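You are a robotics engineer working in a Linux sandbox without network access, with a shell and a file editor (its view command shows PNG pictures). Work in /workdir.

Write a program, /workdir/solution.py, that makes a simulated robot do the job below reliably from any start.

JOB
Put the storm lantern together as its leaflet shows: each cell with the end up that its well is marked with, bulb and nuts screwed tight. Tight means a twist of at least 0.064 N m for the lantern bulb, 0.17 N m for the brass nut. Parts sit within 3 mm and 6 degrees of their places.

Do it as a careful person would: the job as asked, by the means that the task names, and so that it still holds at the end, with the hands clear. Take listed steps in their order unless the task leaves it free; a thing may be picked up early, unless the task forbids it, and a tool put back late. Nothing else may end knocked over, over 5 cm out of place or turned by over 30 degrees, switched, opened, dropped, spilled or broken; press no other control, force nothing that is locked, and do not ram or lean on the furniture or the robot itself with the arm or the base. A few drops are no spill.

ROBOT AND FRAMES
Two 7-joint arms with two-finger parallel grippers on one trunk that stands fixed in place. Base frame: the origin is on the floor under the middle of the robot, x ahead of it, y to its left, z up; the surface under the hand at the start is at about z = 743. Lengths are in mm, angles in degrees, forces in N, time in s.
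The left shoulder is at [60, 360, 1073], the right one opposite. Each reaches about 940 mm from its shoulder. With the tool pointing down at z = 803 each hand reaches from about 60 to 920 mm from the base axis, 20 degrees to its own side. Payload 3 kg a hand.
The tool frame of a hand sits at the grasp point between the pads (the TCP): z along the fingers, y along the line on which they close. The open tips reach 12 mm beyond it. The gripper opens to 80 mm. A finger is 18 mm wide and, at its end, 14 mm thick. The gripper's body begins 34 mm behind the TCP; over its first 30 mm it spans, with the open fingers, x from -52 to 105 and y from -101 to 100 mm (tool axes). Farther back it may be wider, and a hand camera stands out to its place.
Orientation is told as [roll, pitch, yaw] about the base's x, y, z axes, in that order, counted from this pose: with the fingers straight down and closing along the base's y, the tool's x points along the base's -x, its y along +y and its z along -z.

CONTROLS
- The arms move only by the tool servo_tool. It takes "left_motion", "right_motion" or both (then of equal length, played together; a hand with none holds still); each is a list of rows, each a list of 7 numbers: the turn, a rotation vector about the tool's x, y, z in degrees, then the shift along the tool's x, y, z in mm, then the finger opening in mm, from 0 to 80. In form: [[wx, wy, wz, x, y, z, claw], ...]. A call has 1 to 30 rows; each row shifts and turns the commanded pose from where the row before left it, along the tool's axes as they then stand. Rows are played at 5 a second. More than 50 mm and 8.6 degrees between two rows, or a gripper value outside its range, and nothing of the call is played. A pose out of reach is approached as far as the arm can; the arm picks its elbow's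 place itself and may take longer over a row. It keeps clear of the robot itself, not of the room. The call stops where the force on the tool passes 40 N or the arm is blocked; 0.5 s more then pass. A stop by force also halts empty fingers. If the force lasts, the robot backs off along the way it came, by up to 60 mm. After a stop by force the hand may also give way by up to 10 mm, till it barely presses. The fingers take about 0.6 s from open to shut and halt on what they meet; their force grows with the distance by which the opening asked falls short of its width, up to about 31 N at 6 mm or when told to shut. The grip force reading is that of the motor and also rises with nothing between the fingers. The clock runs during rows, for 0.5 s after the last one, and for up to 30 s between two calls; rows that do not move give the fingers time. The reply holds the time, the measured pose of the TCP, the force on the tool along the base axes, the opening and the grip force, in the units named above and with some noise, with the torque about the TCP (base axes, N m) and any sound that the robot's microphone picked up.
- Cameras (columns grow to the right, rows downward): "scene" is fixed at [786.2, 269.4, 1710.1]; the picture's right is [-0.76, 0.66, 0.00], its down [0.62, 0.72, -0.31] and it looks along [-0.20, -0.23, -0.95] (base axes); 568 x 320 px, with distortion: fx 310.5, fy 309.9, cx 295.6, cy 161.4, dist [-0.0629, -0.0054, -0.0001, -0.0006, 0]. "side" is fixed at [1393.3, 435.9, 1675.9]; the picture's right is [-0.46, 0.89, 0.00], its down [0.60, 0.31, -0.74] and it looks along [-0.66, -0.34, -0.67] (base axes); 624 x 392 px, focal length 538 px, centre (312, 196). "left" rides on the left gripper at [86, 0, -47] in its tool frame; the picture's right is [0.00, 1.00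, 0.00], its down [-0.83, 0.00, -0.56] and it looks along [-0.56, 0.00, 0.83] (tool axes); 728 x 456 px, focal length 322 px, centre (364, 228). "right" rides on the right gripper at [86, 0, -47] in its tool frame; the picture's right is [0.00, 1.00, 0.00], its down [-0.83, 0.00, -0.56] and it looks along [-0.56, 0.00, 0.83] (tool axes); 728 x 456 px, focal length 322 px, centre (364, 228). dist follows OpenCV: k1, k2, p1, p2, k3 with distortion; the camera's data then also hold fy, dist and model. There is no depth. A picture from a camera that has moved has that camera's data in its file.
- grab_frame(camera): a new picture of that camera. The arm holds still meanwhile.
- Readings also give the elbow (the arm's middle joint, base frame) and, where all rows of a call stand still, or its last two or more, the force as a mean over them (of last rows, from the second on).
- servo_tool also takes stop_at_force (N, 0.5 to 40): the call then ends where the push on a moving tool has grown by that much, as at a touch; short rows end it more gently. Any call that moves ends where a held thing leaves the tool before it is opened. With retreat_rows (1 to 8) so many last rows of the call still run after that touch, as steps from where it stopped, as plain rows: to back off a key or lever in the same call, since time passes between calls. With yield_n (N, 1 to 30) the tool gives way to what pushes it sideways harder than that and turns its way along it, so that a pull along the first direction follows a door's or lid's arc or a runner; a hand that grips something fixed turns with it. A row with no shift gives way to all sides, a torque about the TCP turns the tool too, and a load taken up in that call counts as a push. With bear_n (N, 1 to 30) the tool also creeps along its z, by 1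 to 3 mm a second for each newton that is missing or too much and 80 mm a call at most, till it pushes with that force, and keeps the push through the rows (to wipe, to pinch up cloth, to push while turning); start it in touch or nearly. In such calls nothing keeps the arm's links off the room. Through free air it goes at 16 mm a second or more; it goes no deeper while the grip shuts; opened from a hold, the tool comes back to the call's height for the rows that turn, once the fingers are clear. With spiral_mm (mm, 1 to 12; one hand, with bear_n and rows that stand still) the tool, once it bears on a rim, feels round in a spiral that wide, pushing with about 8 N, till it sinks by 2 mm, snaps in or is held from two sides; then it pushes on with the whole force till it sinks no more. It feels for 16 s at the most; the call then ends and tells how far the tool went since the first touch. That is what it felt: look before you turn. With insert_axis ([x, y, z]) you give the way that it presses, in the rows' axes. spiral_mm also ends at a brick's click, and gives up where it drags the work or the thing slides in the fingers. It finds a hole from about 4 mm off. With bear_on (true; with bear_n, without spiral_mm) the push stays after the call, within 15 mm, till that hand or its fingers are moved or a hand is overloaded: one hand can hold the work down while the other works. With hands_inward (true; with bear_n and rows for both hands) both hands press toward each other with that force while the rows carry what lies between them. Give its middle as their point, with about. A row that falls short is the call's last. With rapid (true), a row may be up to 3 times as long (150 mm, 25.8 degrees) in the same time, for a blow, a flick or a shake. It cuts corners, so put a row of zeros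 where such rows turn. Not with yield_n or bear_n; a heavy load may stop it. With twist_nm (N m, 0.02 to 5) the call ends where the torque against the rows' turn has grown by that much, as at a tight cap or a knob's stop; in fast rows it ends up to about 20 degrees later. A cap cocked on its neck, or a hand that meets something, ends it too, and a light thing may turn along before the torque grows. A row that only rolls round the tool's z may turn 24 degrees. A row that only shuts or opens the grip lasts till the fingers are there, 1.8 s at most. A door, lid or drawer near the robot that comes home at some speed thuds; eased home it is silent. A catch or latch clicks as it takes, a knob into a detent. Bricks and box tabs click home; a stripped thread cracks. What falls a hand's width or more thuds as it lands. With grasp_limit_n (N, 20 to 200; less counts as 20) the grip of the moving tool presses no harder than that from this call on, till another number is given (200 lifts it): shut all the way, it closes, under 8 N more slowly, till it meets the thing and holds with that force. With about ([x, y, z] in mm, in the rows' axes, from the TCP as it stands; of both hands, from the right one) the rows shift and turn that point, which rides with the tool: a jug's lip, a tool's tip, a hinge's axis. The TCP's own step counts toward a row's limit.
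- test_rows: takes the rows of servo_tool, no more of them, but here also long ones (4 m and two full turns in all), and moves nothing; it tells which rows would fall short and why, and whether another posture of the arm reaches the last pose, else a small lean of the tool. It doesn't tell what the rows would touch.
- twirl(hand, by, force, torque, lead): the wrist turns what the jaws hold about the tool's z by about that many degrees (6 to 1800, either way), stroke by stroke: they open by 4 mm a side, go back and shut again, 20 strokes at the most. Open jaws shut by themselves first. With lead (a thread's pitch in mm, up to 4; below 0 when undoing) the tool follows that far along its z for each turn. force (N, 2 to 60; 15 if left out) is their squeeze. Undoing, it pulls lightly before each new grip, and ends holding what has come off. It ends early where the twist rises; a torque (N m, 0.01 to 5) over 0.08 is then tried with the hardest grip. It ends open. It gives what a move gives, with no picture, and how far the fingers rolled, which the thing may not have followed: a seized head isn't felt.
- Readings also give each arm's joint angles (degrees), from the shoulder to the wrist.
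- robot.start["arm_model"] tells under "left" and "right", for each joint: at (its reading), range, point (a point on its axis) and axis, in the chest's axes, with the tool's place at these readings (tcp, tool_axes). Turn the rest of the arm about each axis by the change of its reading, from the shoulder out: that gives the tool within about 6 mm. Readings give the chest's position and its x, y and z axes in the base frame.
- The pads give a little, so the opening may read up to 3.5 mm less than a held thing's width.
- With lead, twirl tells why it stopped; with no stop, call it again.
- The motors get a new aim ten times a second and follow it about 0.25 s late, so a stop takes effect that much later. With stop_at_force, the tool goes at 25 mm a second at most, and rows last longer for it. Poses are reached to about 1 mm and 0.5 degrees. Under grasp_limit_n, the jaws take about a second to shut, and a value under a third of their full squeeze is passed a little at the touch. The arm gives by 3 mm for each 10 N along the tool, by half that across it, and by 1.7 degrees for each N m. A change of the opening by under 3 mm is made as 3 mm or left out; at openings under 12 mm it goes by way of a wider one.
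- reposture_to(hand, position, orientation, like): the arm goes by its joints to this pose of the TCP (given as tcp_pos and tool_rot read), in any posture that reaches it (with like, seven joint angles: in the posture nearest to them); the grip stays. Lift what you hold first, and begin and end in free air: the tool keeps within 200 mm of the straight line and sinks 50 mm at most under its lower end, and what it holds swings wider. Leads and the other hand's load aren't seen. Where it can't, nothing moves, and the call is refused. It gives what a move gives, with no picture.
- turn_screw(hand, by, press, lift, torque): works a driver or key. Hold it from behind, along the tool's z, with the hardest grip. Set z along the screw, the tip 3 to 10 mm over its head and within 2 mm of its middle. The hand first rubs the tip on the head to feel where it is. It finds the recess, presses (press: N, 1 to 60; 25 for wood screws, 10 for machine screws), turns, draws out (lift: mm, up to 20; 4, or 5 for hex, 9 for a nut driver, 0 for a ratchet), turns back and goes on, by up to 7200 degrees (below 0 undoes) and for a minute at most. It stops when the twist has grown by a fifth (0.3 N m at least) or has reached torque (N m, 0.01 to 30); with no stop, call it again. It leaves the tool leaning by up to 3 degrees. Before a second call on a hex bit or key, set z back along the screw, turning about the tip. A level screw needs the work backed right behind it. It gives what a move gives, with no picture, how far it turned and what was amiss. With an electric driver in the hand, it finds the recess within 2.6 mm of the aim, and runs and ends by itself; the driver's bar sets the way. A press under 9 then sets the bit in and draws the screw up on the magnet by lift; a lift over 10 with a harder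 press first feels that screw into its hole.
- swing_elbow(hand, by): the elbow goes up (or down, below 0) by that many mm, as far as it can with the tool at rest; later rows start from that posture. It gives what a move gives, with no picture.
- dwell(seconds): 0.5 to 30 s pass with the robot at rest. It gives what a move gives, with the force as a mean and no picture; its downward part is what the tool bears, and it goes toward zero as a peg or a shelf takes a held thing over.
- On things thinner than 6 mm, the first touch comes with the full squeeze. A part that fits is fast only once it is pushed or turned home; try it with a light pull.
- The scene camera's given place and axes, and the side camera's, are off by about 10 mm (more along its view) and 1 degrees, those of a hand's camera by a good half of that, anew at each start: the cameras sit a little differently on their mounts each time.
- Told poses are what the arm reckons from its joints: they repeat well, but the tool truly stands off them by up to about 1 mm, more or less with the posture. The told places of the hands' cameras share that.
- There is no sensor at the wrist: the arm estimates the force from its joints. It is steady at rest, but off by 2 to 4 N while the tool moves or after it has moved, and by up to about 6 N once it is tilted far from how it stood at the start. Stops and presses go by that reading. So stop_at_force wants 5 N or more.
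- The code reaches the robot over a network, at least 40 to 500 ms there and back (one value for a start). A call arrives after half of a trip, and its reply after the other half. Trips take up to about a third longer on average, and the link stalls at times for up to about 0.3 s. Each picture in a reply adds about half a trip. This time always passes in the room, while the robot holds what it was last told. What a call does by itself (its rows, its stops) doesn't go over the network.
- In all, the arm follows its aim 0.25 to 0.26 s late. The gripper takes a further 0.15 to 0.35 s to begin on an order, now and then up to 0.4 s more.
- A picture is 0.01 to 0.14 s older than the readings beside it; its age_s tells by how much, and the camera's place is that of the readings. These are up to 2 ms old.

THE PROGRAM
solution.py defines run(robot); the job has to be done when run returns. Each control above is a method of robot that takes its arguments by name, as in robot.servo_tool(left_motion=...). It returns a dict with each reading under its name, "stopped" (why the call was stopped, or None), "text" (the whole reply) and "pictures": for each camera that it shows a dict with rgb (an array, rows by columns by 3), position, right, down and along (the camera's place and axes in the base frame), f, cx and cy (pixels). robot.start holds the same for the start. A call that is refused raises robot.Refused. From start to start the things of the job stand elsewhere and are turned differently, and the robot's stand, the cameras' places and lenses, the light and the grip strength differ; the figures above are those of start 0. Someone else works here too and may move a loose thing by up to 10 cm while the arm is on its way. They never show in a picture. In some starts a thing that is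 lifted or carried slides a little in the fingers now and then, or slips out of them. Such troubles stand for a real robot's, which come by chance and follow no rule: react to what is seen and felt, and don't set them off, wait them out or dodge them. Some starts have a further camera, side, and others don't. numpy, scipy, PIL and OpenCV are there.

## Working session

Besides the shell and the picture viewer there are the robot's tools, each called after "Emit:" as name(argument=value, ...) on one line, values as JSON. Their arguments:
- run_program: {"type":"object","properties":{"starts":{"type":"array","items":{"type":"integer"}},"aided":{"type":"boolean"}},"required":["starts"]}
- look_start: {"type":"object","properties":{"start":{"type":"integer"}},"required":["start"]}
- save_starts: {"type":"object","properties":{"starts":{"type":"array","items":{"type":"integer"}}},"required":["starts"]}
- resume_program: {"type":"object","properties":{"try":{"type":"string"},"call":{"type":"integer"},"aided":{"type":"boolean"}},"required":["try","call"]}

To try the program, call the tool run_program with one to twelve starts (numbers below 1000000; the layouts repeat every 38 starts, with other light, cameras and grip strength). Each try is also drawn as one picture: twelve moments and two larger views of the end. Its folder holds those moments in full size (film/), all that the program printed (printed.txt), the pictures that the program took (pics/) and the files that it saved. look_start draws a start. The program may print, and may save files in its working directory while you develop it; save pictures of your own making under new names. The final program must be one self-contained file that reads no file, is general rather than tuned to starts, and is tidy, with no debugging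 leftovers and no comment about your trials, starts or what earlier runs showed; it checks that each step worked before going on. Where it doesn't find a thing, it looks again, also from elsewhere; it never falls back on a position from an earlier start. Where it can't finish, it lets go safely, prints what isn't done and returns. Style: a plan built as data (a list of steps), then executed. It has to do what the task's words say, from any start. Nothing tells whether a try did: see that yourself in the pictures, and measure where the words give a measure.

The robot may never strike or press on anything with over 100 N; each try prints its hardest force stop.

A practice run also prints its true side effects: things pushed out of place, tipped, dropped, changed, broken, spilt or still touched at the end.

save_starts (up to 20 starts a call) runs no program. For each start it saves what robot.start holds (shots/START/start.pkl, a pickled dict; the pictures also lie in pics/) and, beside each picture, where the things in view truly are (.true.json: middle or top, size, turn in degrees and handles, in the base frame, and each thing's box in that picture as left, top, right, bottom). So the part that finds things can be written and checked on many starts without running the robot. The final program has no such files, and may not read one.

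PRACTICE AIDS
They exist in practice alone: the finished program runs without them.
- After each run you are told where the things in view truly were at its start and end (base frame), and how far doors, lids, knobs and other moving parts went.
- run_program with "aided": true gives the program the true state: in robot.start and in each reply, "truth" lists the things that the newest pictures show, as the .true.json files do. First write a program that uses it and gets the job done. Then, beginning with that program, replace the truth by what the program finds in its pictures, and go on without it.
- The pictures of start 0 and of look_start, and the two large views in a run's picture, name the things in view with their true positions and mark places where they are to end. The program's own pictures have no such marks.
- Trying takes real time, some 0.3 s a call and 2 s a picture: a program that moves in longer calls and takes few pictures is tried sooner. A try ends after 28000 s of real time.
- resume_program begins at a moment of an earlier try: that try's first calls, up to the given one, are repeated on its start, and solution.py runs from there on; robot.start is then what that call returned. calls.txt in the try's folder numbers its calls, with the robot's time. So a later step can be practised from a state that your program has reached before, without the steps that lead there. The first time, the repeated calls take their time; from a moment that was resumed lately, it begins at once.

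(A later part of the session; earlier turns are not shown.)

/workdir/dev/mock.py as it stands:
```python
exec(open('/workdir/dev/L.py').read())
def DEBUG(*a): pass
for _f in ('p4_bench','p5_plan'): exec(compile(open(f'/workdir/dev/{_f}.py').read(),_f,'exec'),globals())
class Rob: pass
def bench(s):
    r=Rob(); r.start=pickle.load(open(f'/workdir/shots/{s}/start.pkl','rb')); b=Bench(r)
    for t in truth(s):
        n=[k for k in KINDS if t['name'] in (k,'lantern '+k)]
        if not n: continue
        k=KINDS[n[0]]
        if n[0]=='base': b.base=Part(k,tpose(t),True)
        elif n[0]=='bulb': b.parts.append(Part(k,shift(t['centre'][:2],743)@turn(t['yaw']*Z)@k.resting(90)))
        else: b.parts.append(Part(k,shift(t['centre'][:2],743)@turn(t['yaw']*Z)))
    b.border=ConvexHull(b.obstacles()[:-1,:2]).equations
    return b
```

```bash
cd /workdir/dev; cat p5_plan.py p6_hands.py
```

```text
# ---------------------------------------------------------------- choosing grips

PASSING = 100.0                 # how far back a hand starts and ends when a part is passed on


@dataclass
class Grasp:
    arm: Arm
    hold: np.ndarray            # the part's pose in the tool frame
    width: float
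    opening: float
    cost: float


@dataclass
class Route:
    """How a part gets into the hand that puts it in: straight, or by way of the other hand or the table."""
    part: Part
    grasp: Grasp                # None where the part is in a hand already
    cost: float = 0.0
    take: np.ndarray = None     # the other hand's hold
    lay: np.ndarray = None      # where the part is put down to be taken anew


def levelled(pose):
    """The pose of a round part, spun so that its y axis is level."""
    return pose @ turn(bearing(-pose[2, :2] if np.hypot(*pose[2, :2]) > 0.03 else pose[0, :2]) * Z)


def strain(arm, tool, joints):
    """Cost of a posture near the end of the arm's reach or of a joint's range."""
    stretch = np.linalg.norm(tool[:3, 3] - 207 * tool[:3, 2] - arm.shoulder)
    return 0.004 * stretch + 0.12 * max(0, stretch - 755) + 0.25 * max(0, 30 - arm.joint_room(joints))


class Planner:
    """Chooses grips and tool poses that keep the hands clear of everything else."""

    def __init__(self, bench):
        self.bench = bench

    def grasps(self, arm, part, options):
        """Which of the (hold, width) options the arm can take the part with where it lies, the best first."""
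        points, own = self.bench.obstacles(part), part.cloud
        close = points[np.linalg.norm(points - part.middle, axis=1) < 260]
        pose = levelled(part.pose) if part.kind.round else part.pose
        found = [self.rate_grasp(arm, part, pose @ inverse(hold), width, points, close, own) for hold, width in options]
        return sorted(filter(None, found), key=lambda grasp: grasp.cost)

    def rate_grasp(self, arm, part, tool, width, points, close, own):
        lean = angle_between(tool[:3, 2], -Z)
        if lean > 57 or abs(tool[2, 1]) > 0.3:
            return None
        opening = min(OPEN, width + 16)
        sink = max(0, TABLE + 1.5 - hand_corners(tool, finger_boxes(opening))[:, 2].min())
        tool = tool @ shift(0, 0, sink / tool[2, 2])
        joints = arm.posture(tool) if sink < 6 else None
        if joints is None or hand_gap(tool, finger_boxes(opening), own) < 0.8:
            return None
        way = [tool, tool @ shift(0, 0, -30), tool @ shift(0, 0, -65), tool @ shift(0, 0, -LOOKOUT),
               moved(tool, 50 * Z), moved(tool @ shift(0, 0, -LOOKOUT), 60 * Z)]
        gap = min(hand_gap(pose, finger_boxes(opening), close) for pose in way)
        if gap < 6:
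            opening -= 8
            gap = min(hand_gap(pose, finger_boxes(opening), close) for pose in way) - 1
        headroom = arm.link_gap(joints, points)
        if gap < 1.5 or headroom < 3 or arm.posture(at_height(tool, TABLE + 240)) is None:
            return None
        sight = segment_gap(apply(way[1], CAMERA), part.middle, close) if len(close) else 40
        bumps = sum(distance(tool, bump) < 130 and np.linalg.norm(turn_between(tool, bump)) < 28 for bump in self.bench.bumps)
        cost = (0.15 * lean + max(0, 14 - gap) + 0.6 * max(0, 25 - headroom) + 0.4 * max(0, 20 - sight) + 25 * bumps
                + strain(arm, tool, joints) + 0.2 * self.bench.overhang(tool, finger_boxes(opening)))
        return Grasp(arm, inverse(tool) @ part.pose, width, opening, cost)

    def seating(self, arm, hold, width, place):
        """(cost, spin about the seat's axis, height above the seat to let go at), or None."""
        base, kind, points = self.bench.base.pose, place.kind, self.bench.obstacles(place.part)
        seat, drops = base @ place.seat, place.drops
        points = points[(np.linalg.norm(points[:, :2] - seat[:2, 3], axis=1) < 170) & (points[:, 2] > TABLE + DECK - 4)]
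        local = apply(inverse(base), points)
        rods = (local[:, 2] > DECK + 10) & (np.hypot(np.abs(local[:, 0]) - ROD_X, local[:, 1]) < 4)
        rods &= np.linalg.norm(points[:, :2] - seat[:2, 3], axis=1) > 5
        boxes, best = finger_boxes(width + 7), None
        over = max(place.entry + place.looks[0][1] + 3, HIGH + 3 - apply(seat, kind.shape.cloud)[:, 2].min())
        spins = range(0, 360, 5 if kind.round else 180)
        if place.thread:
            spins = place.thread.stroke / 2 - bearing(inverse(hold)[:3, 0]) + np.array([0, 180])
        for spin in spins:
            tool = seat @ turn(spin * Z) @ inverse(hold)
            joints = arm.posture(tool)
            if joints is None or arm.posture(moved(tool, over * Z)) is None:
                continue
            cost = strain(arm, tool, joints)
            if place.thread:
                cost += 0.2 * max(0, place.thread.stroke + 60 - arm.roll_room(joints))
            room = min(hand_gap(moved(tool, rise * Z), boxes, points[rods]) for rise in range(drops[-1], 130, 25))
            for drop in drops[::-1]:
                pose = moved(tool, drop * Z)
                room = min(room, hand_gap(pose, boxes, points[rods]))
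                if room < 3.5 or hand_gap(pose, boxes, points[~rods & (local[:, 2] < 150 if place.thread else True)]) < 1.3:
                    break
                option = cost + 0.3 * drop + max(0, 11 - room), spin, drop
                best = min(option, best or option)
        return best

    def pairings(self, giver, give, take, width):
        """Tool poses (giver's, taker's) that pass a part from one hold to the other above the origin; best first."""
        taker, boxes, options, pairs = self.bench.other(giver), finger_boxes(width + 16), [], []
        hand = hand_shape(round(width) + 16).cloud
        for spin in range(0, 360, 90):
            between = spun_like(take, np.eye(4)) @ turn(spin * Z) @ inverse(spun_like(give, np.eye(4)))
            room = min(hand_gap(pose, boxes, hand) for pose in (between, inverse(between)))
            for swing, lean, roll in product((65, 90, 115), (45, 62, 76, 90), range(0, 360, 30)) if room > 1 else ():
                pose = turn(-np.sign(taker.shoulder[1]) * swing * Z) @ turn((180 - lean) * Y) @ turn(roll * Z)
                pair = pose @ between, pose
                depth = -min(hand_corners(tool, boxes)[:, 2].min() for tool in pair)
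                slant = max(angle_between(tool[:3, 2], -Z) for tool in pair)
                options.append((0.1 * (depth + slant) + 0.5 * max(0, 8 - room) + 4 * abs(between[1, 1]), pair))
        for cost, pair in sorted(options, key=lambda option: option[0])[:60]:
            tools = [moved(tool, (520, 0, TABLE + 170)) for tool in pair]
            postures = [arm.posture(tool) for arm, tool in zip((giver, taker), tools)]
            if all(joints is not None for joints in postures):
                pairs.append((cost + sum(map(strain, (giver, taker), tools, postures)), pair))
        return [pair for _, pair in sorted(pairs, key=lambda option: option[0])]

    def meeting(self, giver, take):
        """Tool poses (giver's, taker's) for passing the held part on, low over a free piece of the table; or None."""
        bench, arms = self.bench, (giver, self.bench.other(giver))
        points, boxes = bench.obstacles()[::2], finger_boxes(giver.width + 16)
        pairs = self.pairings(giver, giver.hold, take, giver.width)[:8]

        def cost(spot):
            to_lantern, to_middle = (np.linalg.norm(spot[:2] - at[:2]) for at in (bench.base.middle, np.array((540, 20))))
            return spot[2] + 2 * max(0, 150 - to_lantern) + 0.3 * to_middle

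        def clear(arm, tool):
            if bench.overhang(tool, boxes) or hand_gap(tool, boxes, points) < 22:
                return False
            joints = arm.posture(tool)
            return joints is not None and arm.joint_room(joints) > 8 and arm.link_gap(joints, points) > 20
        spots = np.mgrid[420:700:45, -90:120:40, TABLE + 90:TABLE + 480:30].reshape(3, -1).T
        for spot, pair in product(sorted(spots, key=cost), pairs):
            if all(clear(arm, moved(tool, spot) @ shift(0, 0, -back)) for back in (PASSING, 0, 50) for arm, tool in zip(arms, pair)):
                return [moved(tool, spot) for tool in pair]
        return None

    def route(self, part, place):
        """The cheapest way to get the part into a hand that can seat it, without putting it down, or None."""
        kind, routes = part.kind, []
        straight = place.straight_holds()
        final, width = straight[0]
        for arm in self.bench.arms:
            if not kind.round:
                for grasp in self.grasps(arm, part, straight):
                    seating = self.seating(arm, grasp.hold, width, place)
                    routes += [Route(part, grasp, grasp.cost + seating[0])] if seating else []
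                continue
            seating = self.seating(arm, final, width, place)
            if not seating:
                continue
            routes += [Route(part, grasp, grasp.cost + seating[0]) for grasp in self.grasps(arm, part, straight)[:1]]
            if part.pose[2, 2] * place.seat[2, 2] < 0.5:
                routes += self.passing_routes(self.bench.other(arm), part, final, width, seating[0])
        return min(routes, key=lambda route: route.cost, default=None)

    def passing_routes(self, giver, part, take, width, cost):
        """The best route by which the giver picks the part and passes it on; hands that meet in a V can do so low."""
        def total(grasp):
            return cost + grasp.cost + 0.3 * angle_between(grasp.hold[:3, :3] @ take[2, :3], Z) - 30
        tried = []
        for grasp in sorted(self.grasps(giver, part, [option for option in part.kind.holds if option[1] == width]), key=total):
            sort = np.round(inverse(grasp.hold)[2, [0, 2, 3]] * (5, 5, 0.2)).tolist()
            if sort not in tried and self.pairings(giver, grasp.hold, take, width):
                return [Route(part, grasp, total(grasp), take=take)]
            tried.append(sort)
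        return []

    def spots(self, part):
        """Free places on the table for a part, the handiest first."""
        bench, radius = self.bench, np.hypot(*(part.cloud - part.middle)[:, :2].T).max()
        points = bench.obstacles(part)[:-1, :2]
        grid = np.mgrid[200:950:20, -450:350:20].reshape(2, -1).T
        inside = -(grid @ bench.border[:, :2].T + bench.border[:, 2]).max(axis=1) - radius
        room = cKDTree(points).query(grid)[0] - radius
        reach = np.sort([np.linalg.norm(grid - arm.shoulder[:2], axis=1) for arm in bench.arms], axis=0)
        cost = (0.5 * np.maximum(0, 50 - room) + 0.3 * np.maximum(0, 25 - inside) + 0.2 * np.maximum(0, reach[0] - 730)
                + 0.1 * np.maximum(0, reach[1] - 740) + 0.01 * np.linalg.norm(grid - part.middle[:2], axis=1))
        order = [k for k in np.argsort(cost) if room[k] > 12 and inside[k] > max(-30, 15 - radius)]
        chosen = []
        for spot in grid[order]:
            if all(np.linalg.norm(spot - other) > 45 for other in chosen):
                chosen.append(spot)
        return chosen[:8]

    def lay_down(self, arm, part, hold, width, wanted):
        """A pose on the table for the part, held like this, at which `wanted()` comes true; or None."""
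        was, points = part.pose, self.bench.obstacles(part)
        try:
            for spot in self.spots(part):
                options = []
                for tilt in part.kind.tilts:
                    for yaw in range(0, 360, 30):
                        part.pose = shift(spot, TABLE) @ turn(yaw * Z) @ part.kind.resting(tilt)
                        if tilt % 180:
                            part.pose = part.pose @ turn(-bearing(hold[2, :2]) * Z)
                        grasp = self.rate_grasp(arm, part, part.pose @ inverse(hold), width, points, points, part.cloud)
                        options += [(grasp.cost, part.pose)] if grasp else []
                    if options:
                        break
                for _, part.pose in sorted(options, key=lambda option: option[0])[:4]:
                    if wanted():
                        return part.pose
        finally:
            part.pose = was
        return None

    def shifting(self, part, wanted):
        """A route that lays the part elsewhere on the table, so that `wanted()` comes true; or None."""
        grasps = [grasp for arm in self.bench.arms for grasp in self.grasps(arm, part, part.kind.holds)[:2]]
        for grasp in sorted(grasps, key=lambda grasp: grasp.cost):
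            lay = self.lay_down(grasp.arm, part, grasp.hold, grasp.width, wanted)
            if lay is not None:
                return Route(part, grasp, grasp.cost, lay=lay)
        return None

    def next_route(self, parts, place):
        """How to go on with getting one of the parts to the seat: straight, by the table, or by making room."""
        routes = list(filter(None, (self.route(part, place) for part in parts)))
        routes = routes or list(filter(None, (self.shifting(part, lambda: self.route(part, place)) for part in parts)))
        if routes:
            return min(routes, key=lambda route: route.cost)

        def within_grasp(part):
            return any(self.grasps(arm, part, part.kind.holds) for arm in self.bench.arms)
        pairs = [(np.linalg.norm(part.middle - other.middle), part, other)
                 for part in parts if not within_grasp(part) for other in self.bench.standing(*parts) if not other.placed]
        for _, part, other in sorted(pairs, key=lambda pair: pair[0])[:3]:
            route = self.shifting(other, lambda: within_grasp(part))
            if route:
                return route
        return None

    def onward(self, arm, place):
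        """How to go on with a part that is in a hand already."""
        part, (final, width) = arm.held, place.straight_holds()[0]
        if part.kind is place.kind:
            if arm.hold[2, 2] * place.seat[2, 2] < -0.9 and self.seating(arm, arm.hold, arm.width, place):
                return Route(part, None)
            if (part.kind.round and abs(arm.width - width) < 4 and self.pairings(arm, arm.hold, final, width)
                    and self.seating(self.bench.other(arm), final, width, place)):
                return Route(part, None, take=final)
        return Route(part, None, lay=self.anywhere(arm))

    def anywhere(self, arm):
        """A pose on the table for the held part: at rest if the hand can lay it so, else as it hangs."""
        part = arm.held
        pose = self.lay_down(arm, part, arm.hold, arm.width, lambda: True)
        if pose is None:
            points, boxes = self.bench.obstacles(), arm.boxes()
            down = TABLE + 2 - hand_corners(arm.tool, boxes)[:, 2].min()
            steps = [np.r_[spot - part.middle[:2], down] for spot in self.spots(part)]
            pose = moved(part.pose, max(steps, key=lambda step: hand_gap(moved(arm.tool, step), boxes, points)))
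        return pose

    def nearer_base(self):
        """A pose for the base that brings both rods within an arm's easy reach, or None if they are."""
        base = self.bench.base

        def stretch(pose):
            rods = apply(pose, [(ROD_X, 0, 0), (-ROD_X, 0, 0), (0, 35, 0), (0, -35, 0)])[:, :2]
            return min(np.linalg.norm(rods - arm.shoulder[:2], axis=1).max() for arm in self.bench.arms)
        if stretch(base.pose) < 790:
            return None
        others = cKDTree(self.bench.obstacles(base)[:, :2])
        options = [moved(base.pose, far * heading(way)) @ turn(yaw * Z)
                   for far in (25, 35, 44) for way in range(0, 360, 10) for yaw in (-24, -12, 0, 12, 24)]
        outline = base.kind.shape.cloud[::7]
        return min(options, key=lambda pose: max(stretch(pose), 770)
                   + 3 * max(0, 12 - others.query(apply(pose, outline)[:, :2])[0].min()))

# ---------------------------------------------------------------- handling parts

class Hands:
    """Takes parts up, passes them from hand to hand and puts them down."""

    def __init__(self, bench):
        self.bench, self.planner = bench, Planner(bench)

    def shut_on(self, arm, kind, width):
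        arm.grip(0)
        found = arm.width
        if not -5 < found - width < 3:
            arm.grip(width + 12)
            raise Trouble(f'the fingers shut to {found:.0f} mm where the {kind.name} should be')

    def close_on(self, arm, part, width):
        self.shut_on(arm, part.kind, width)
        DEBUG('closed', part.kind.name, arm.width, arm.reply[arm.side + '_finger_force'], arm.force)
        arm.held, arm.hold, arm.held_width = part, inverse(arm.tool) @ part.pose, arm.width

    def let_go(self, arm, room):
        arm.held = None
        arm.grip(arm.width + room)

    def withdraw(self, arm, back=30.0):
        stopped = arm.follow([arm.aim @ shift(0, 0, -back)], step=15)
        if stopped:
            raise Trouble(f'the {arm.side} arm {stopped}')
        self.bench.rise(arm)

    def pick(self, part, grasp):
        """Take a part from the table; returns False where it turns out to lie elsewhere."""
        bench, arm, planned, views = self.bench, grasp.arm, part.pose, []

        def tool(back):
            return part.pose @ inverse(grasp.hold) @ shift(0, 0, -back)

        def creep(*backs):
            try:
                arm.creep(*map(tool, backs))
            except Trouble:
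                bench.bumps.append(tool(0))
                raise
        arm.grip(grasp.opening)
        bench.go_over(arm, tool(LOOKOUT))
        for way in ((LOOKOUT, 40), (30, 0)):
            views.append(arm.look())
            there = bench.confirm(part, views)
            DEBUG('pick look', part.kind.name, P(part.pose), part.score)
            if not there or distance(planned, part.pose) > 4:
                self.withdraw(arm, 0)
                if not there:
                    bench.seek(part, views[-1:])
                return False
            creep(*way)
        self.close_on(arm, part, grasp.width)
        arm.move(moved(arm.aim, 45 * Z), step=15)
        self.regard(arm, arm.look())
        return True

    def regard(self, arm, view):
        """Measure in a picture how the part sits in the fingers."""
        part = arm.held
        for reach, slack in ((6, 1), (24, 3)):
            spread = slack * np.array([1.0, 3.0, 1.5, 2.0, 0.4, 1.0])
            motion, score = fit([(part.kind.shape, view.tool @ arm.hold)], [view], view.tool, spread, reach=reach)
            change = inverse(view.tool) @ motion @ view.tool
            DEBUG('regard', part.kind.name, change[:3, 3], turn_between(np.eye(4), change), score)
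            if score > part.kind.least_score:
                arm.hold = spun_like(change @ arm.hold, arm.hold) if part.kind.round else change @ arm.hold
                part.pose = arm.tool @ arm.hold
                return
        raise Trouble(f'it does not show how the {part.kind.name} sits in the fingers')

    def pass_on(self, giver, take):
        """Pass the held part to the other hand; returns that arm."""
        bench, part, taker = self.bench, giver.held, self.bench.other(giver)
        poses = self.planner.meeting(giver, take)
        if not poses:
            raise Trouble(f'the {part.kind.name} cannot be passed on as it is held')
        DEBUG('meeting', P(poses[0]), P(poses[1]))
        bench.go(giver, poses[0])
        self.regard(giver, giver.look())
        hold, seen, views = spun_like(take, inverse(poses[1]) @ part.pose), part.pose, []
        taker.grip(giver.width + 16)
        bench.travel(taker, seen @ inverse(hold) @ shift(0, 0, -PASSING))
        for back in (75, 30):
            taker.creep(seen @ inverse(hold) @ shift(0, 0, -back))
            views.append(taker.look())
            motion, score = fit([(part.kind.shape, seen)], views, taker.tool, (1, 1, 0, 2, 2, 2),
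                                [(hand_shape(round(giver.width)), giver.tool)], reach=8)
            DEBUG('pass', (inverse(taker.tool) @ motion @ taker.tool)[:3, :3] @ Z, (motion @ seen - seen)[:3, 3], score)
            seen = spun_like(motion @ seen, seen)
        if score < part.kind.least_score:
            raise Trouble(f'the {taker.side} hand does not see the {part.kind.name} in the other hand')
        taker.creep(seen @ inverse(hold))
        part.pose = seen
        self.close_on(taker, part, giver.width)
        self.let_go(giver, 16)
        giver.move(giver.aim @ shift(0, 0, -PASSING), step=20)
        self.regard(taker, taker.look())
        return taker

    def put_down(self, arm, pose):
        """Set the held part on the table."""
        part = arm.held

        def tool(rise):
            return moved(pose, rise * Z) @ inverse(arm.hold)
        self.bench.go(arm, tool(30))
        self.regard(arm, arm.look())
        arm.creep(tool(8))
        arm.follow([tool(-2)], step=1.5, stop_at_force=6)
        self.let_go(arm, 12)
        part.pose = pose
        self.withdraw(arm)

    def fetch(self, place):
        """Get a part for the place into a hand that can seat it; returns that arm."""
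        bench, kind = self.bench, place.kind
        for _ in range(7):
            arm = next((arm for arm in bench.arms if arm.held), None)
            if arm:
                route = self.planner.onward(arm, place)
            else:
                if all(part.placed for part in bench.parts if part.kind is kind):
                    bench.parts.append(bench.search(kind))
                route = self.planner.next_route([part for part in bench.parts if part.kind is kind and not part.placed], place)
                if not route:
                    raise Trouble(f'no hand can get at the {kind.name}')
                arm = route.grasp.arm
                DEBUG('route', route.part.kind.name, arm.side, P(route.part.pose), route.cost, route.grasp.width, route.take is not None, route.lay is not None)
                if not self.pick(route.part, route.grasp):
                    continue
            if route.lay is None:
                return arm if route.take is None else self.pass_on(arm, route.take)
            self.put_down(arm, route.lay)
        raise Trouble(f'no hand can bring the {kind.name} to its place')

    def back_off(self):
        """Take both hands clear of whatever they are at; returns the parts that have left the fingers."""
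        bench, lost, reply = self.bench, [], self.bench.robot.dwell(seconds=1)
        for arm in bench.arms:
            arm.take(reply)
            arm.aim = arm.tool
            if arm.held and arm.width < arm.held_width - 4:
                lost.append(arm.held)
                arm.held = None
        for arm in sorted(bench.arms, key=lambda arm: bool(arm.held)):
            if distance(arm.tool, bench.other(arm).tool) < PASSING - 10:
                self.withdraw(arm, PASSING)
            elif not bench.parked(arm):
                self.withdraw(arm, 0 if arm.held else 30)
        return lost

    def retire(self):
        """Put down what is held, and park both arms."""
        self.back_off()
        for arm in self.bench.arms:
            if arm.held:
                self.put_down(arm, self.planner.anywhere(arm))
        for arm in self.bench.arms:
            self.bench.park(arm)
```

```bash
cd /workdir/dev; cat dbg.py deep.py res.py dry.py; for s in 2 4 5 13; do echo == $s; grep -h "stroke\|run on" ../runs/033_start$s/log.txt | cut -c1-260 | head -24; done
```

```text
import pickle as _pk, time as _tm, os as _os, traceback as _tb
_VIEWS=[]; _LOG=open('log.txt','w')
def DEBUG(*a):
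    print('%.0f'%max(x.reply['t'] for x in _B[0].arms), '#%d'%(len(_VIEWS)-1), *[np.round(x,2) if isinstance(x,(float,np.ndarray,np.floating)) else x for x in a],file=_LOG,flush=True)
def look(self):
    r=self.robot.grab_frame(camera=self.side); pic=r['pictures'][self.side]
    v=View(self,pic)
    _VIEWS.append(dict(side=self.side,tool=self.tool.copy(),width=self.width,pic={k:pic[k] for k in pic if k!='rgb'},t=self.reply['t'],mount=self.mount_error.copy(),
        jpg=cv2.imencode('.png',np.asarray(pic['rgb']))[1],truth=r.get('truth'),
        held=self.held and (self.held.kind.name,self.hold.copy()),tag=TAG[0],parts=_B and [(p.kind.name,p.pose.copy(),p.placed) for p in _B[0].standing()]))
    v.n=len(_VIEWS)-1
    return v
Arm.look=look
TAG=['']; _B=[]
def SAVE():
    _pk.dump(_VIEWS,open('views.pkl','wb'))
def STATE(b,name):
    _pk.dump(dict(t=max(a.reply['t'] for a in b.arms),base=b.base.pose,parts=[(p.kind.name,p.pose,p.placed) for p in b.parts],border=b.border,marks=b.marks,mount=[a.mount_error for a in b.arms],
      arms=[(a.opening,a.held and b.parts.index(a.held),a.hold,a.aim) for a in b.arms]),open(name+'.pkl','wb'))
    DEBUG('STATE',name)
def RESTORE(b,f):
    d=_pk.load(open(f,'rb')); b.base=Part(KINDS['base'],d['base'],True); b.parts=[Part(KINDS[n],p,pl) for n,p,pl in d['parts']]; b.border=d['border']; b.marks=d['marks']
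    for a,m,(o,h,hold,aim) in zip(b.arms,d['mount'],d['arms']): a.mount_error=m; a.opening=o; a.held=None if h is None else b.parts[h]; a.hold=hold
def P(p): return '[%.1f %.1f %.1f|t%.1f y%.1f]'%(*p[:3,3],angle_between(p[:3,2],Z),bearing(p[:3,0]))

def TRUE(arm,place,gently):
    if not _DEEP[0] or not gently: return ''
    arm.look(); return [(t['name'][-4:],t['yaw'],t['centre'][2],t['tilt']) for t in _VIEWS[-1]['truth'] or [] if t['name'] in('brass nut','lantern bulb','lantern base') and t['centre'][2]>800]
_DEEP=[0]

def TRACE(): return str(__import__('sys').exc_info()[1])+' @ '+' < '.join('%s:%d'%(f.name,f.lineno) for f in _tb.extract_tb(__import__('sys').exc_info()[2])[::-1])
def MARK(plan):
    b=_B[0]; k=sum(s.done for s in plan); TAG[0]=plan[k].title
    _pk.dump(dict(t=max(a.reply['t'] for a in b.arms),base=b.base.pose,parts=[(p.kind.name,p.pose,p.placed) for p in b.parts],border=b.border,marks=b.marks,mount=[a.mount_error for a in b.arms],
      arms=[(a.opening,a.held and b.parts.index(a.held),a.hold,a.aim) for a in b.arms],k=k,calls=_N[0],
      places=[(0,0)]*_K[0]+[(s.place and s.place.part in b.parts and [b.parts.index(s.place.part)],s.place and s.place.turns) for s in plan]),open('k%02d.pkl'%(k+_K[0]),'wb'))
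    return 'k%d call %d'%(k+_K[0],_N[0])
_K=[0]
_N=[0]
class _Counted:
    def __init__(s,r): s.r=r
    def __getattr__(s,n):
        v=getattr(s.r,n)
        if n in('start','Refused'): return v
        def f(**k):
            out=v(**k); _N[0]+=1
            snd=__import__('re').findall(r'[^\n]*(?:sound|microphone|thud|click|crack|hear)[^\n]*',out.get('text',''))
            if out.get('stopped') and not k.get('stop_at_force') and not k.get('twist_nm') or snd: DEBUG('CALL',_N[0],n,out.get('stopped'),snd)
            return out
        return f
_run=run; _init=Bench.__init__
def _binit(s,r): _init(s,r); _B[:]=[s]
Bench.__init__=_binit
def run(robot):
    t=_tm.time()
    try: _run(_Counted(robot))
    except Exception: print(_tb.format_exc()[-900:])
    finally: SAVE(); print('real %.0f cpu %.0f'%(_tm.time()-t,_tm.process_time()))
_DEEP[0]=1

def RESUME(run,k):
    global build_plan
    f='/workdir/runs/%s/k%02d.pkl'%(run,k); d=_pk.load(open(f,'rb')); _K[0]=k; _N[0]=d['calls']; bp=build_plan
    def clean(p):
        q=p.copy(); q[:3,:3]=Rotation.from_matrix(p[:3,:3]).as_matrix(); return q
    def survey(b):
        RESTORE(b,f)
        for p in [b.base,*b.parts]: p.pose=clean(p.pose)
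    def plan(marks):
        pl=bp(marks)
        for s,(i,t) in zip(pl,d['places']):
            if i: s.place.part=_B[0].parts[i[0]]; s.place.turns=t
        return pl[k:]
    Bench.survey=survey; build_plan=plan
# dry run of the whole program on true layouts: perfect robot, perfect vision, collision bookkeeping
import sys; sys.path.insert(0,'/workdir'); sys.path.insert(0,'/workdir/dev')
exec(open('/workdir/dev/mock.py').read())
for _f in ('p6_hands','p7_job','p8_run'): exec(compile(open(f'/workdir/dev/{_f}.py').read(),_f,'exec'),globals())
import traceback
VERB=[0]
def DEBUG(*a):
    if VERB[0] or a[0] in('TROUBLE','short','refused'): print('  ',*[np.round(x,2) if isinstance(x,(float,np.ndarray,np.floating)) else x for x in a])
    if a[0]=='meeting': LOG.append(a[1].split('|')[0][1:].replace('.0','')+' '+a[1].split('|')[1].split()[0]+a[2].split('|')[1].split()[0])
    if a[0]=='route' and a[-1]: LOG.append('lay '+a[1])
def MARK(p): return ''
def TRUE(*a): return ''
def TRACE(): return ' < '.join('%s:%d'%(f.name,f.lineno) for f in traceback.extract_tb(sys.exc_info()[2])[::-1])
class Robot:
    class Refused(Exception): pass
    def __init__(s,start): s.start=start; s.t=0; s.n=0; s.worst=(99,''); s.hop=0
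    def bind(s,b):
        s.b=b; s.pose={a.side:a.tool.copy() for a in b.arms}; s.q={a.side:a.joints.copy() for a in b.arms}; s.w={a.side:80. for a in b.arms}
    def reply(s,stopped=None):
        r={'t':s.t,'stopped':stopped,'text':'chest axes'}; s.n+=1; s.t+=0.8
        for k in s.pose:
            r.update({k+'_tcp_pos':s.pose[k][:3,3].copy(),k+'_tool_rot':told_angles(s.pose[k]),k+'_joint angles':s.q[k],k+'_grip_width':s.w[k],k+'_contact_force':[0,0,0],k+'_wrist_torque':[0,0,0],k+'_finger_force':0})
        return r
    def dwell(s,seconds): return s.reply()
    def reposture_to(s,hand,position,orientation,like):
        a=[a for a in s.b.arms if a.side==hand][0]; q0=s.q[hand]; tr=[a.forward(q)[0] for q in np.linspace(q0,like,15)]
        off=max(segment_gap(tr[0][:3,3],tr[-1][:3,3]+1e-3,t[None,:3,3]) for t in tr)
        if np.abs(like-q0).max()>178 or off>190 or sag(tr)>47: raise s.Refused('off %.0f sag %.0f'%(off,sag(tr)))
        s.t+=max(np.abs(np.array(like)-q0).max()/42,distance(tr[0],tr[-1])/260)
        p=shift(position); p[:3,:3]=Rotation.from_euler('xyz',orientation,degrees=True).as_matrix()@FLIP; s.pose[hand]=p; s.q[hand]=np.array(like)
        return s.reply()
    def servo_tool(s,**k):
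        side='left' if 'left_motion' in k else 'right'; a=[a for a in s.b.arms if a.side==side][0]; p=s.pose[side]; stopped=None; rows=k[side+'_motion']
        fr=sys._getframe(); names={}
        while fr: names[fr.f_code.co_name]=fr.f_locals; fr=fr.f_back
        for i,r in enumerate(rows):
            pure=not any(r[:2]) and not any(r[3:6])
            assert np.linalg.norm(r[3:6])<=50 and np.linalg.norm(r[:3])<=(24 if pure else 8.6),r
            n=p@shift(r[3:6])@turn(r[:3]); s.t+=max(.2,np.linalg.norm(r[3:6])/25 if 'stop_at_force' in k else 0)
            if 'press_home' in names and 'stop_at_force' in k and 'top' in names['press_home'] and n[2,3]<names['press_home']['top']: stopped='force'; break
            if 'twist_nm' in k:
                pl=names['stroke']['place']
                if pl.turns+i*r[2]/360>pl.thread.turns-.2: stopped='twist'; break
            p=n
            if r[6]>0: s.w[side]=r[6]
            elif 'shut_on' in names: s.w[side]=names['shut_on']['width']
        if 'bear_n' in k: pl=names['start_thread']['place']; p=moved(p,(pl.thread.length-(p@a.hold)[2,3]+names['start_thread']['seat'][2,3])*Z)
        q=a.posture(p)
        if q is None: LOG.append('UNREACH '+' '.join(n for n in names if n in('approach','pick','stroke','pass_on','put_down','withdraw','rise','press_home','start_thread','enter')))
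        else: s.q[side]=q
        s.pose[side]=p
        return s.reply(stopped)
class NV:
    def __init__(s,a): s.arm=a; s.tool=a.tool
Arm.look=lambda s:NV(s)
Bench.sight_lantern=lambda s,v,l=None:None
Bench.confirm=lambda s,p,v:True
Hands.regard=lambda s,a,v:None
Job.rise_in_picture=lambda s,v,p:0.0
def fit(*a,**k): return np.eye(4),1.0
def calibrate(arm,base,views): LOG.append('cal%d'%(len(views)-5)); return base,1.0
def sight_base(*a): return TB[0].pose
_B0=Bench; TB=[None]
def dry(s,edit=None):
    global Bench,LOG
    LOG=[]; Bench=_B0; b=bench(s); r=Robot(b.robot.start); b.robot=r
    if edit: edit(b)
    for a in b.arms: a.robot=r
    r.bind(b); TB[0]=b.base; parts,border=b.parts,b.border
    def survey():
        b.base=None; b.parts=[]; b.border=_B0(r).border; w=b.sweep()
        for a in b.arms[::-1]: b.set_up_camera(a,w[a])
        b.parts=parts; b.border=border; b.marks=[1,-1,1,-1] if s%2 else [-1,1,-1,1]
    b.survey=survey; Bench=lambda r:b
    t=time.time(); print('start',s,end=' '); run(r); print('    t %.0f calls %d cpu %.0f'%(r.t,r.n,time.time()-t),LOG); Bench=_B0
    return b
if __name__=='__main__':
    for s in sys.argv[1:]:
        if s=='v': VERB[0]=1
        else: dry(int(s))
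== 2
740 #108 run on 8.49 [ 2.8 -2.6  4.5] None
748 #108 stroke 104 103.8 0.28 None 0.29 [-0.34  0.11 56.01] [ 1.6 -1.1 -0.4] 28.9 
755 #108 stroke 104 104.1 0.28 None 0.58 [-0.45 -0.23 54.91] [ 2.7 -0.3 -1.9] 28.6 
762 #108 stroke 104 103.7 0.28 None 0.87 [-0.14  0.49 55.22] [ 1.3  0.8 -1.8] 28.6 
771 #108 stroke 104 104.4 0.28 None 1.16 [-0.48 -0.13 53.61] [ 3.  -2.4 -0.2] 28.9 
778 #108 stroke 104 103.59 0.28 None 1.44 [-3.000e-02  1.100e-01  5.211e+01] [ 2.8 -0.2 -2.5] 28.6 
785 #108 stroke 104 104.2 0.28 None 1.73 [-0.13 -0.23 52.41] [ 1.3  0.2 -1.7] 28.6 
791 #108 stroke 104 104.3 0.28 None 2.02 [-0.2  -0.36 52.01] [ 1.6 -0.9 -1.2] 28.9 
797 #108 stroke 89.65 90.0 0.28 None 2.27 [0.000e+00 2.000e-02 5.121e+01] [ 1.9  0.  -1.3] 28.6 
811 #109 stroke 104 104.1 0.22 None 2.56 [-0.16 -0.13 50.71] [ 1.8  0.9 -1.3] 28.6 [('base', -17.0, 829.0, 0), ('bulb', 12.0, 851.0, 0)]
824 #110 stroke 104 104.0 0.22 None 2.85 [ 0.26  0.2  49.51] [ 0.2 -0.1 -1.9] 28.9 [('base', -17.0, 829.0, 0), ('bulb', -91.0, 850.0, 0)]
831 #111 stroke 104 21.4 0.22 stopped in row 7 (right hand): the torque grew by the amount 2.91 [-0.07 -0.1  49.11] [ 2.6  0.3 -0.9] 28.6 [('base', -17.0, 829.0, 0), ('bulb', -111.0, 850.0, 0)]
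832 #111 TROUBLE the right arm stopped in row 7 (right hand): the torque grew by the amount asked; the commanded pose is now the measured one @ stroke:1851 < screw:1861 < tighten:1872 < attempt:1961
867 #116 stroke 104 1.53 0.22 stopped in row 2 (left hand): the torque grew by the amount  2.91 [-0.37 -0.17 47.93] [-0.7  1.8  0.6] 28.6 [('base', -17.0, 829.0, 0), ('bulb', -109.0, 850.0, 0)]
868 #116 TROUBLE the left arm stopped in row 2 (left hand): the torque grew by the amount asked; the commanded pose is now the measured one @ stroke:1851 < screw:1861 < tighten:1872 < attempt:1961
892 #121 stroke 104 2.77 0.22 stopped in row 3 (left hand): the torque grew by the amount  2.92 [-0.19 -0.23 48.15] [ 0.1  2.1 -0.1] 28.9 [('base', -17.0, 829.0, 0), ('bulb', -110.0, 850.0, 0)]
893 #121 TROUBLE the left arm stopped in row 3 (left hand): the torque grew by the amount asked; the commanded pose is now the measured one @ stroke:1851 < screw:1861 < tighten:1872 < attempt:1961
916 #126 stroke 104 2.98 0.22 stopped in row 3 (left hand): the torque grew by the amount  2.93 [-0.68 -0.65 48.27] [0.7 1.2 0. ] 28.9 [('base', -17.0, 829.0, 0), ('bulb', -110.0, 850.0, 0)]
918 #126 TROUBLE the left arm stopped in row 3 (left hand): the torque grew by the amount asked; the commanded pose is now the measured one @ stroke:1851 < screw:1861 < tighten:1872 < attempt:1961
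940 #131 stroke 104 2.27 0.22 stopped in row 3 (left hand): the torque grew by the amount  2.94 [-0.4  -0.71 48.29] [ 3.3  1.4 -0.9] 28.9 [('base', -17.0, 829.0, 0), ('bulb', -109.0, 850.0, 0)]
941 #131 TROUBLE the left arm stopped in row 3 (left hand): the torque grew by the amount asked; the commanded pose is now the measured one @ stroke:1851 < screw:1861 < tighten:1872 < attempt:1961
== 4
654 #93 run on 7.91 [-1.1 -0.4  4.5] None
662 #93 stroke 104 104.1 0.28 None 0.29 [ 0.3  -0.17 56.35] [ 2.  -1.2  0.5] 28.4 
668 #93 stroke 104 104.0 0.28 None 0.58 [-2.000e-02 -1.900e-01  5.575e+01] [ 1.  -0.6  0.2] 28.1 
674 #93 stroke 104 104.2 0.28 None 0.87 [ 0.29  0.37 54.95] [-0.8 -2.1  1.7] 28.1 
681 #93 stroke 104 104.3 0.28 None 1.16 [ 0.48 -0.09 54.15] [ 0.5 -0.6  1.5] 28.4 
689 #93 stroke 104 103.6 0.28 None 1.45 [-0.31  0.23 53.05] [-0.6 -0.5 -0.2] 28.1 
695 #93 stroke 104 103.8 0.28 None 1.73 [ 0.17 -0.65 52.75] [0.2 0.7 1.1] 28.4 
701 #93 stroke 104 103.8 0.28 None 2.02 [ 3.400e-01 -4.000e-02  5.155e+01] [ 0.2 -0.9  0.8] 28.1 
707 #93 stroke 89.88 89.6 0.28 None 2.27 [-1.000e-02  3.000e-02  5.075e+01] [ 0.7 -0.1  1. ] 28.4 
718 #94 stroke 104 103.6 0.22 None 2.56 [-0.14  0.09 50.15] [ 0.4 -0.4  1.2] 28.4 [('base', -113.0, 829.0, 0), ('bulb', 75.0, 852.0, 0)]
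729 #95 stroke 104 103.5 0.22 None 2.85 [-0.28  0.14 49.35] [0.1 0.1 0.9] 28.1 [('base', -113.0, 829.0, 0), ('bulb', -29.0, 850.0, 0)]
736 #96 stroke 104 19.1 0.22 stopped in row 6 (right hand): the torque grew by the amount 2.9 [ 0.09  0.29 48.85] [-0.4 -1.4  0.4] 28.1 [('base', -113.0, 829.0, 0), ('bulb', -47.0, 850.0, 0)]
737 #96 TROUBLE the right arm stopped in row 6 (right hand): the torque grew by the amount asked; the commanded pose is now the measured one @ stroke:1851 < screw:1861 < tighten:1872 < attempt:1961
762 #101 stroke 104 1.25 0.22 stopped in row 2 (right hand): the torque grew by the amount 2.9 [-0.14 -0.25 47.96] [0.3 0.4 0.9] 28.4 [('base', -113.0, 829.0, 0), ('bulb', -47.0, 850.0, 0)]
764 #101 TROUBLE the right arm stopped in row 2 (right hand): the torque grew by the amount asked; the commanded pose is now the measured one @ stroke:1851 < screw:1861 < tighten:1872 < attempt:1961
785 #106 stroke 104 1.28 0.22 stopped in row 2 (right hand): the torque grew by the amount 2.91 [ 0.37  0.11 48.82] [-0.5  1.   1.3] 28.4 [('base', -114.0, 829.0, 0), ('bulb', -48.0, 850.0, 0)]
786 #106 TROUBLE the right arm stopped in row 2 (right hand): the torque grew by the amount asked; the commanded pose is now the measured one @ stroke:1851 < screw:1861 < tighten:1872 < attempt:1961
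808 #111 stroke 104 2.13 0.22 stopped in row 2 (right hand): the torque grew by the amount 2.91 [-1.000e-02  4.900e-01  4.851e+01] [ 0.7  0.1 -0.1] 28.4 [('base', -115.0, 829.0, 0), ('bulb', -48.0, 850.0, 0)]
809 #111 TROUBLE the right arm stopped in row 2 (right hand): the torque grew by the amount asked; the commanded pose is now the measured one @ stroke:1851 < screw:1861 < tighten:1872 < attempt:1961
833 #116 stroke 104 3.19 0.22 stopped in row 3 (right hand): the torque grew by the amount 2.92 [-0.3  -0.58 47.96] [-0.1  0.1  0. ] 28.4 [('base', -116.0, 829.0, 0), ('bulb', -49.0, 850.0, 0)]
834 #116 TROUBLE the right arm stopped in row 3 (right hand): the torque grew by the amount asked; the commanded pose is now the measured one @ stroke:1851 < screw:1861 < tighten:1872 < attempt:1961
== 5
660 #94 run on 7.98 [ 2.4 -1.1  3.4] None
667 #94 stroke 104 104.54 0.28 None 0.29 [-0.41  0.14 56.35] [-1.7  3.   2.2] 28.4 
674 #94 stroke 104 104.14 0.28 None 0.58 [-1.200e-01  3.000e-02  5.485e+01] [2.2 0.2 0.1] 28.4 
680 #94 stroke 104 104.04 0.28 None 0.87 [ 5.000e-02 -4.900e-01  5.515e+01] [-0.3  1.8  0.1] 28.1 
688 #94 stroke 104 104.34 0.28 None 1.16 [-0.52  0.06 53.35] [-1.5  3.4  0.3] 28.4 
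694 #94 stroke 104 103.54 0.28 None 1.45 [ 0.28  0.   52.95] [-1.3  2.2  1.2] 28.4 
702 #94 stroke 104 104.04 0.28 None 1.74 [-0.15 -0.27 52.25] [ 1.7  0.6 -1.6] 28.4 
708 #94 stroke 104 104.14 0.28 None 2.02 [ 0.58  0.08 51.25] [2.2 0.6 0.2] 28.4 
714 #94 stroke 88.96 88.94 0.28 None 2.27 [ 0.18  0.11 50.65] [-1.4  2.1  0.7] 28.4 
724 #95 stroke 104 103.84 0.22 None 2.56 [2.700e-01 1.000e-02 4.985e+01] [0.1 1.3 1.2] 28.4 [('base', -176.0, 829.0, 0), ('bulb', -180.0, 851.0, 0)]
735 #96 stroke 104 103.84 0.22 None 2.85 [ 0.37  0.   49.05] [-2.1  0.6  1.3] 28.1 [('base', -176.0, 829.0, 0), ('bulb', 76.0, 851.0, 0)]
743 #97 stroke 104 18.64 0.22 stopped in row 6 (left hand): the torque grew by the amount  2.9 [-0.11  0.34 48.45] [0.3 0.9 2.5] 28.4 [('base', -176.0, 829.0, 0), ('bulb', 58.0, 850.0, 0)]
744 #97 TROUBLE the left arm stopped in row 6 (left hand): the torque grew by the amount asked; the commanded pose is now the measured one @ stroke:1851 < screw:1861 < tighten:1872 < attempt:1961
768 #102 stroke 104 1.94 0.22 stopped in row 2 (left hand): the torque grew by the amount  2.91 [ 0.38  0.18 49.27] [ 0.8 -0.1  1.9] 28.1 [('base', -176.0, 829.0, 0), ('bulb', 58.0, 850.0, 0)]
769 #102 TROUBLE the left arm stopped in row 2 (left hand): the torque grew by the amount asked; the commanded pose is now the measured one @ stroke:1851 < screw:1861 < tighten:1872 < attempt:1961
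793 #107 stroke 104 2.22 0.22 stopped in row 3 (left hand): the torque grew by the amount  2.91 [ 0.05  0.16 49.18] [ 0.8 -0.5  1.7] 28.1 [('base', -176.0, 829.0, 0), ('bulb', 60.0, 850.0, 0)]
794 #107 TROUBLE the left arm stopped in row 3 (left hand): the torque grew by the amount asked; the commanded pose is now the measured one @ stroke:1851 < screw:1861 < tighten:1872 < attempt:1961
817 #112 stroke 104 4.0 0.22 stopped in row 3 (left hand): the torque grew by the amount  2.92 [-0.32  0.07 48.28] [1.7 2.6 2.1] 28.4 [('base', -176.0, 829.0, 0), ('bulb', 59.0, 850.0, 0)]
818 #112 TROUBLE the left arm stopped in row 3 (left hand): the torque grew by the amount asked; the commanded pose is now the measured one @ stroke:1851 < screw:1861 < tighten:1872 < attempt:1961
842 #117 stroke 104 3.06 0.22 stopped in row 3 (left hand): the torque grew by the amount  2.93 [ 0.38  0.13 48.29] [1.3 1.4 2.5] 28.4 [('base', -176.0, 829.0, 0), ('bulb', 59.0, 850.0, 0)]
843 #117 TROUBLE the left arm stopped in row 3 (left hand): the torque grew by the amount asked; the commanded pose is now the measured one @ stroke:1851 < screw:1861 < tighten:1872 < attempt:1961
== 13
696 #91 run on 9.09 [-1.1  0.   4.5] None
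703 #91 stroke 104 104.18 0.28 None 0.29 [-0.47 -0.16 56.11] [-0.7  0.6  1.2] 28.7 
710 #91 stroke 104 103.88 0.28 None 0.58 [ 0.12 -0.17 55.81] [0.2 0.3 1.8] 28.7 
716 #91 stroke 104 103.88 0.28 None 0.87 [ 0.43  0.47 54.71] [-0.2  0.1  0.4] 28.7 
722 #91 stroke 104 51.88 0.28 stopped in row 3 (right hand): the torque grew by the amount 1.01 [ 0.08  0.27 54.41] [ 0.  -0.9  0.7] 28.7 
723 #91 TROUBLE the right arm stopped in row 3 (right hand): the torque grew by the amount asked; the commanded pose is now the measured one @ stroke:1851 < screw:1861 < tighten:1872 < attempt:1961
748 #95 stroke 104 104.49 0.28 None 1.3 [3.600e-01 5.000e-02 5.367e+01] [ 1.9 -2.2  0.1] 28.3 
755 #95 stroke 104 104.19 0.28 None 1.59 [ 0.2   0.31 52.67] [ 1.6 -1.1  0.6] 28.5 
761 #95 stroke 104 61.99 0.28 stopped in row 4 (right hand): the torque grew by the amount 1.76 [ 6.200e-01 -3.000e-02  5.187e+01] [0.  0.5 0.9] 28.5 
762 #95 TROUBLE the right arm stopped in row 4 (right hand): the torque grew by the amount asked; the commanded pose is now the measured one @ stroke:1851 < screw:1861 < tighten:1872 < attempt:1961
788 #99 stroke 104 103.94 0.28 None 2.05 [-5.000e-02  5.700e-01  5.152e+01] [-0.1  0.8 -0.1] 28.3 
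794 #99 stroke 79.31 79.44 0.28 None 2.27 [ 0.37  0.24 50.62] [-0.8 -0.8  0.1] 28.3 
806 #100 stroke 104 104.04 0.22 None 2.56 [-3.000e-02  1.200e-01  5.012e+01] [-1.2 -0.3  0.2] 28.3 [('base', 150.0, 829.0, 0), ('bulb', 129.0, 851.0, 0)]
817 #101 stroke 104 77.24 0.22 stopped in row 21 (right hand): the torque grew by the amoun 2.78 [ 0.35  0.46 49.12] [-1.9  1.3  0.8] 28.3 [('base', 150.0, 829.0, 0), ('bulb', 52.0, 850.0, 0)]
818 #101 TROUBLE the right arm stopped in row 21 (right hand): the torque grew by the amount asked; the commanded pose is now the measured one @ stroke:1851 < screw:1861 < tighten:1872 < attempt:1961
846 #106 stroke 104 48.39 0.22 stopped in row 14 (right hand): the torque grew by the amoun 2.91 [ 0.1   0.   48.38] [0.8 0.8 1.2] 28.5 [('base', 150.0, 829.0, 0), ('bulb', 7.0, 850.0, 0)]
847 #106 TROUBLE the right arm stopped in row 14 (right hand): the torque grew by the amount asked; the commanded pose is now the measured one @ stroke:1851 < screw:1861 < tighten:1872 < attempt:1961
873 #111 stroke 104 3.39 0.22 stopped in row 3 (right hand): the torque grew by the amount 2.92 [-0.09  0.55 48.65] [0.1 0.5 0.4] 28.3 [('base', 150.0, 829.0, 0), ('bulb', 7.0, 850.0, 0)]
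874 #111 TROUBLE the right arm stopped in row 3 (right hand): the torque grew by the amount asked; the commanded pose is now the measured one @ stroke:1851 < screw:1861 < tighten:1872 < attempt:1961
```

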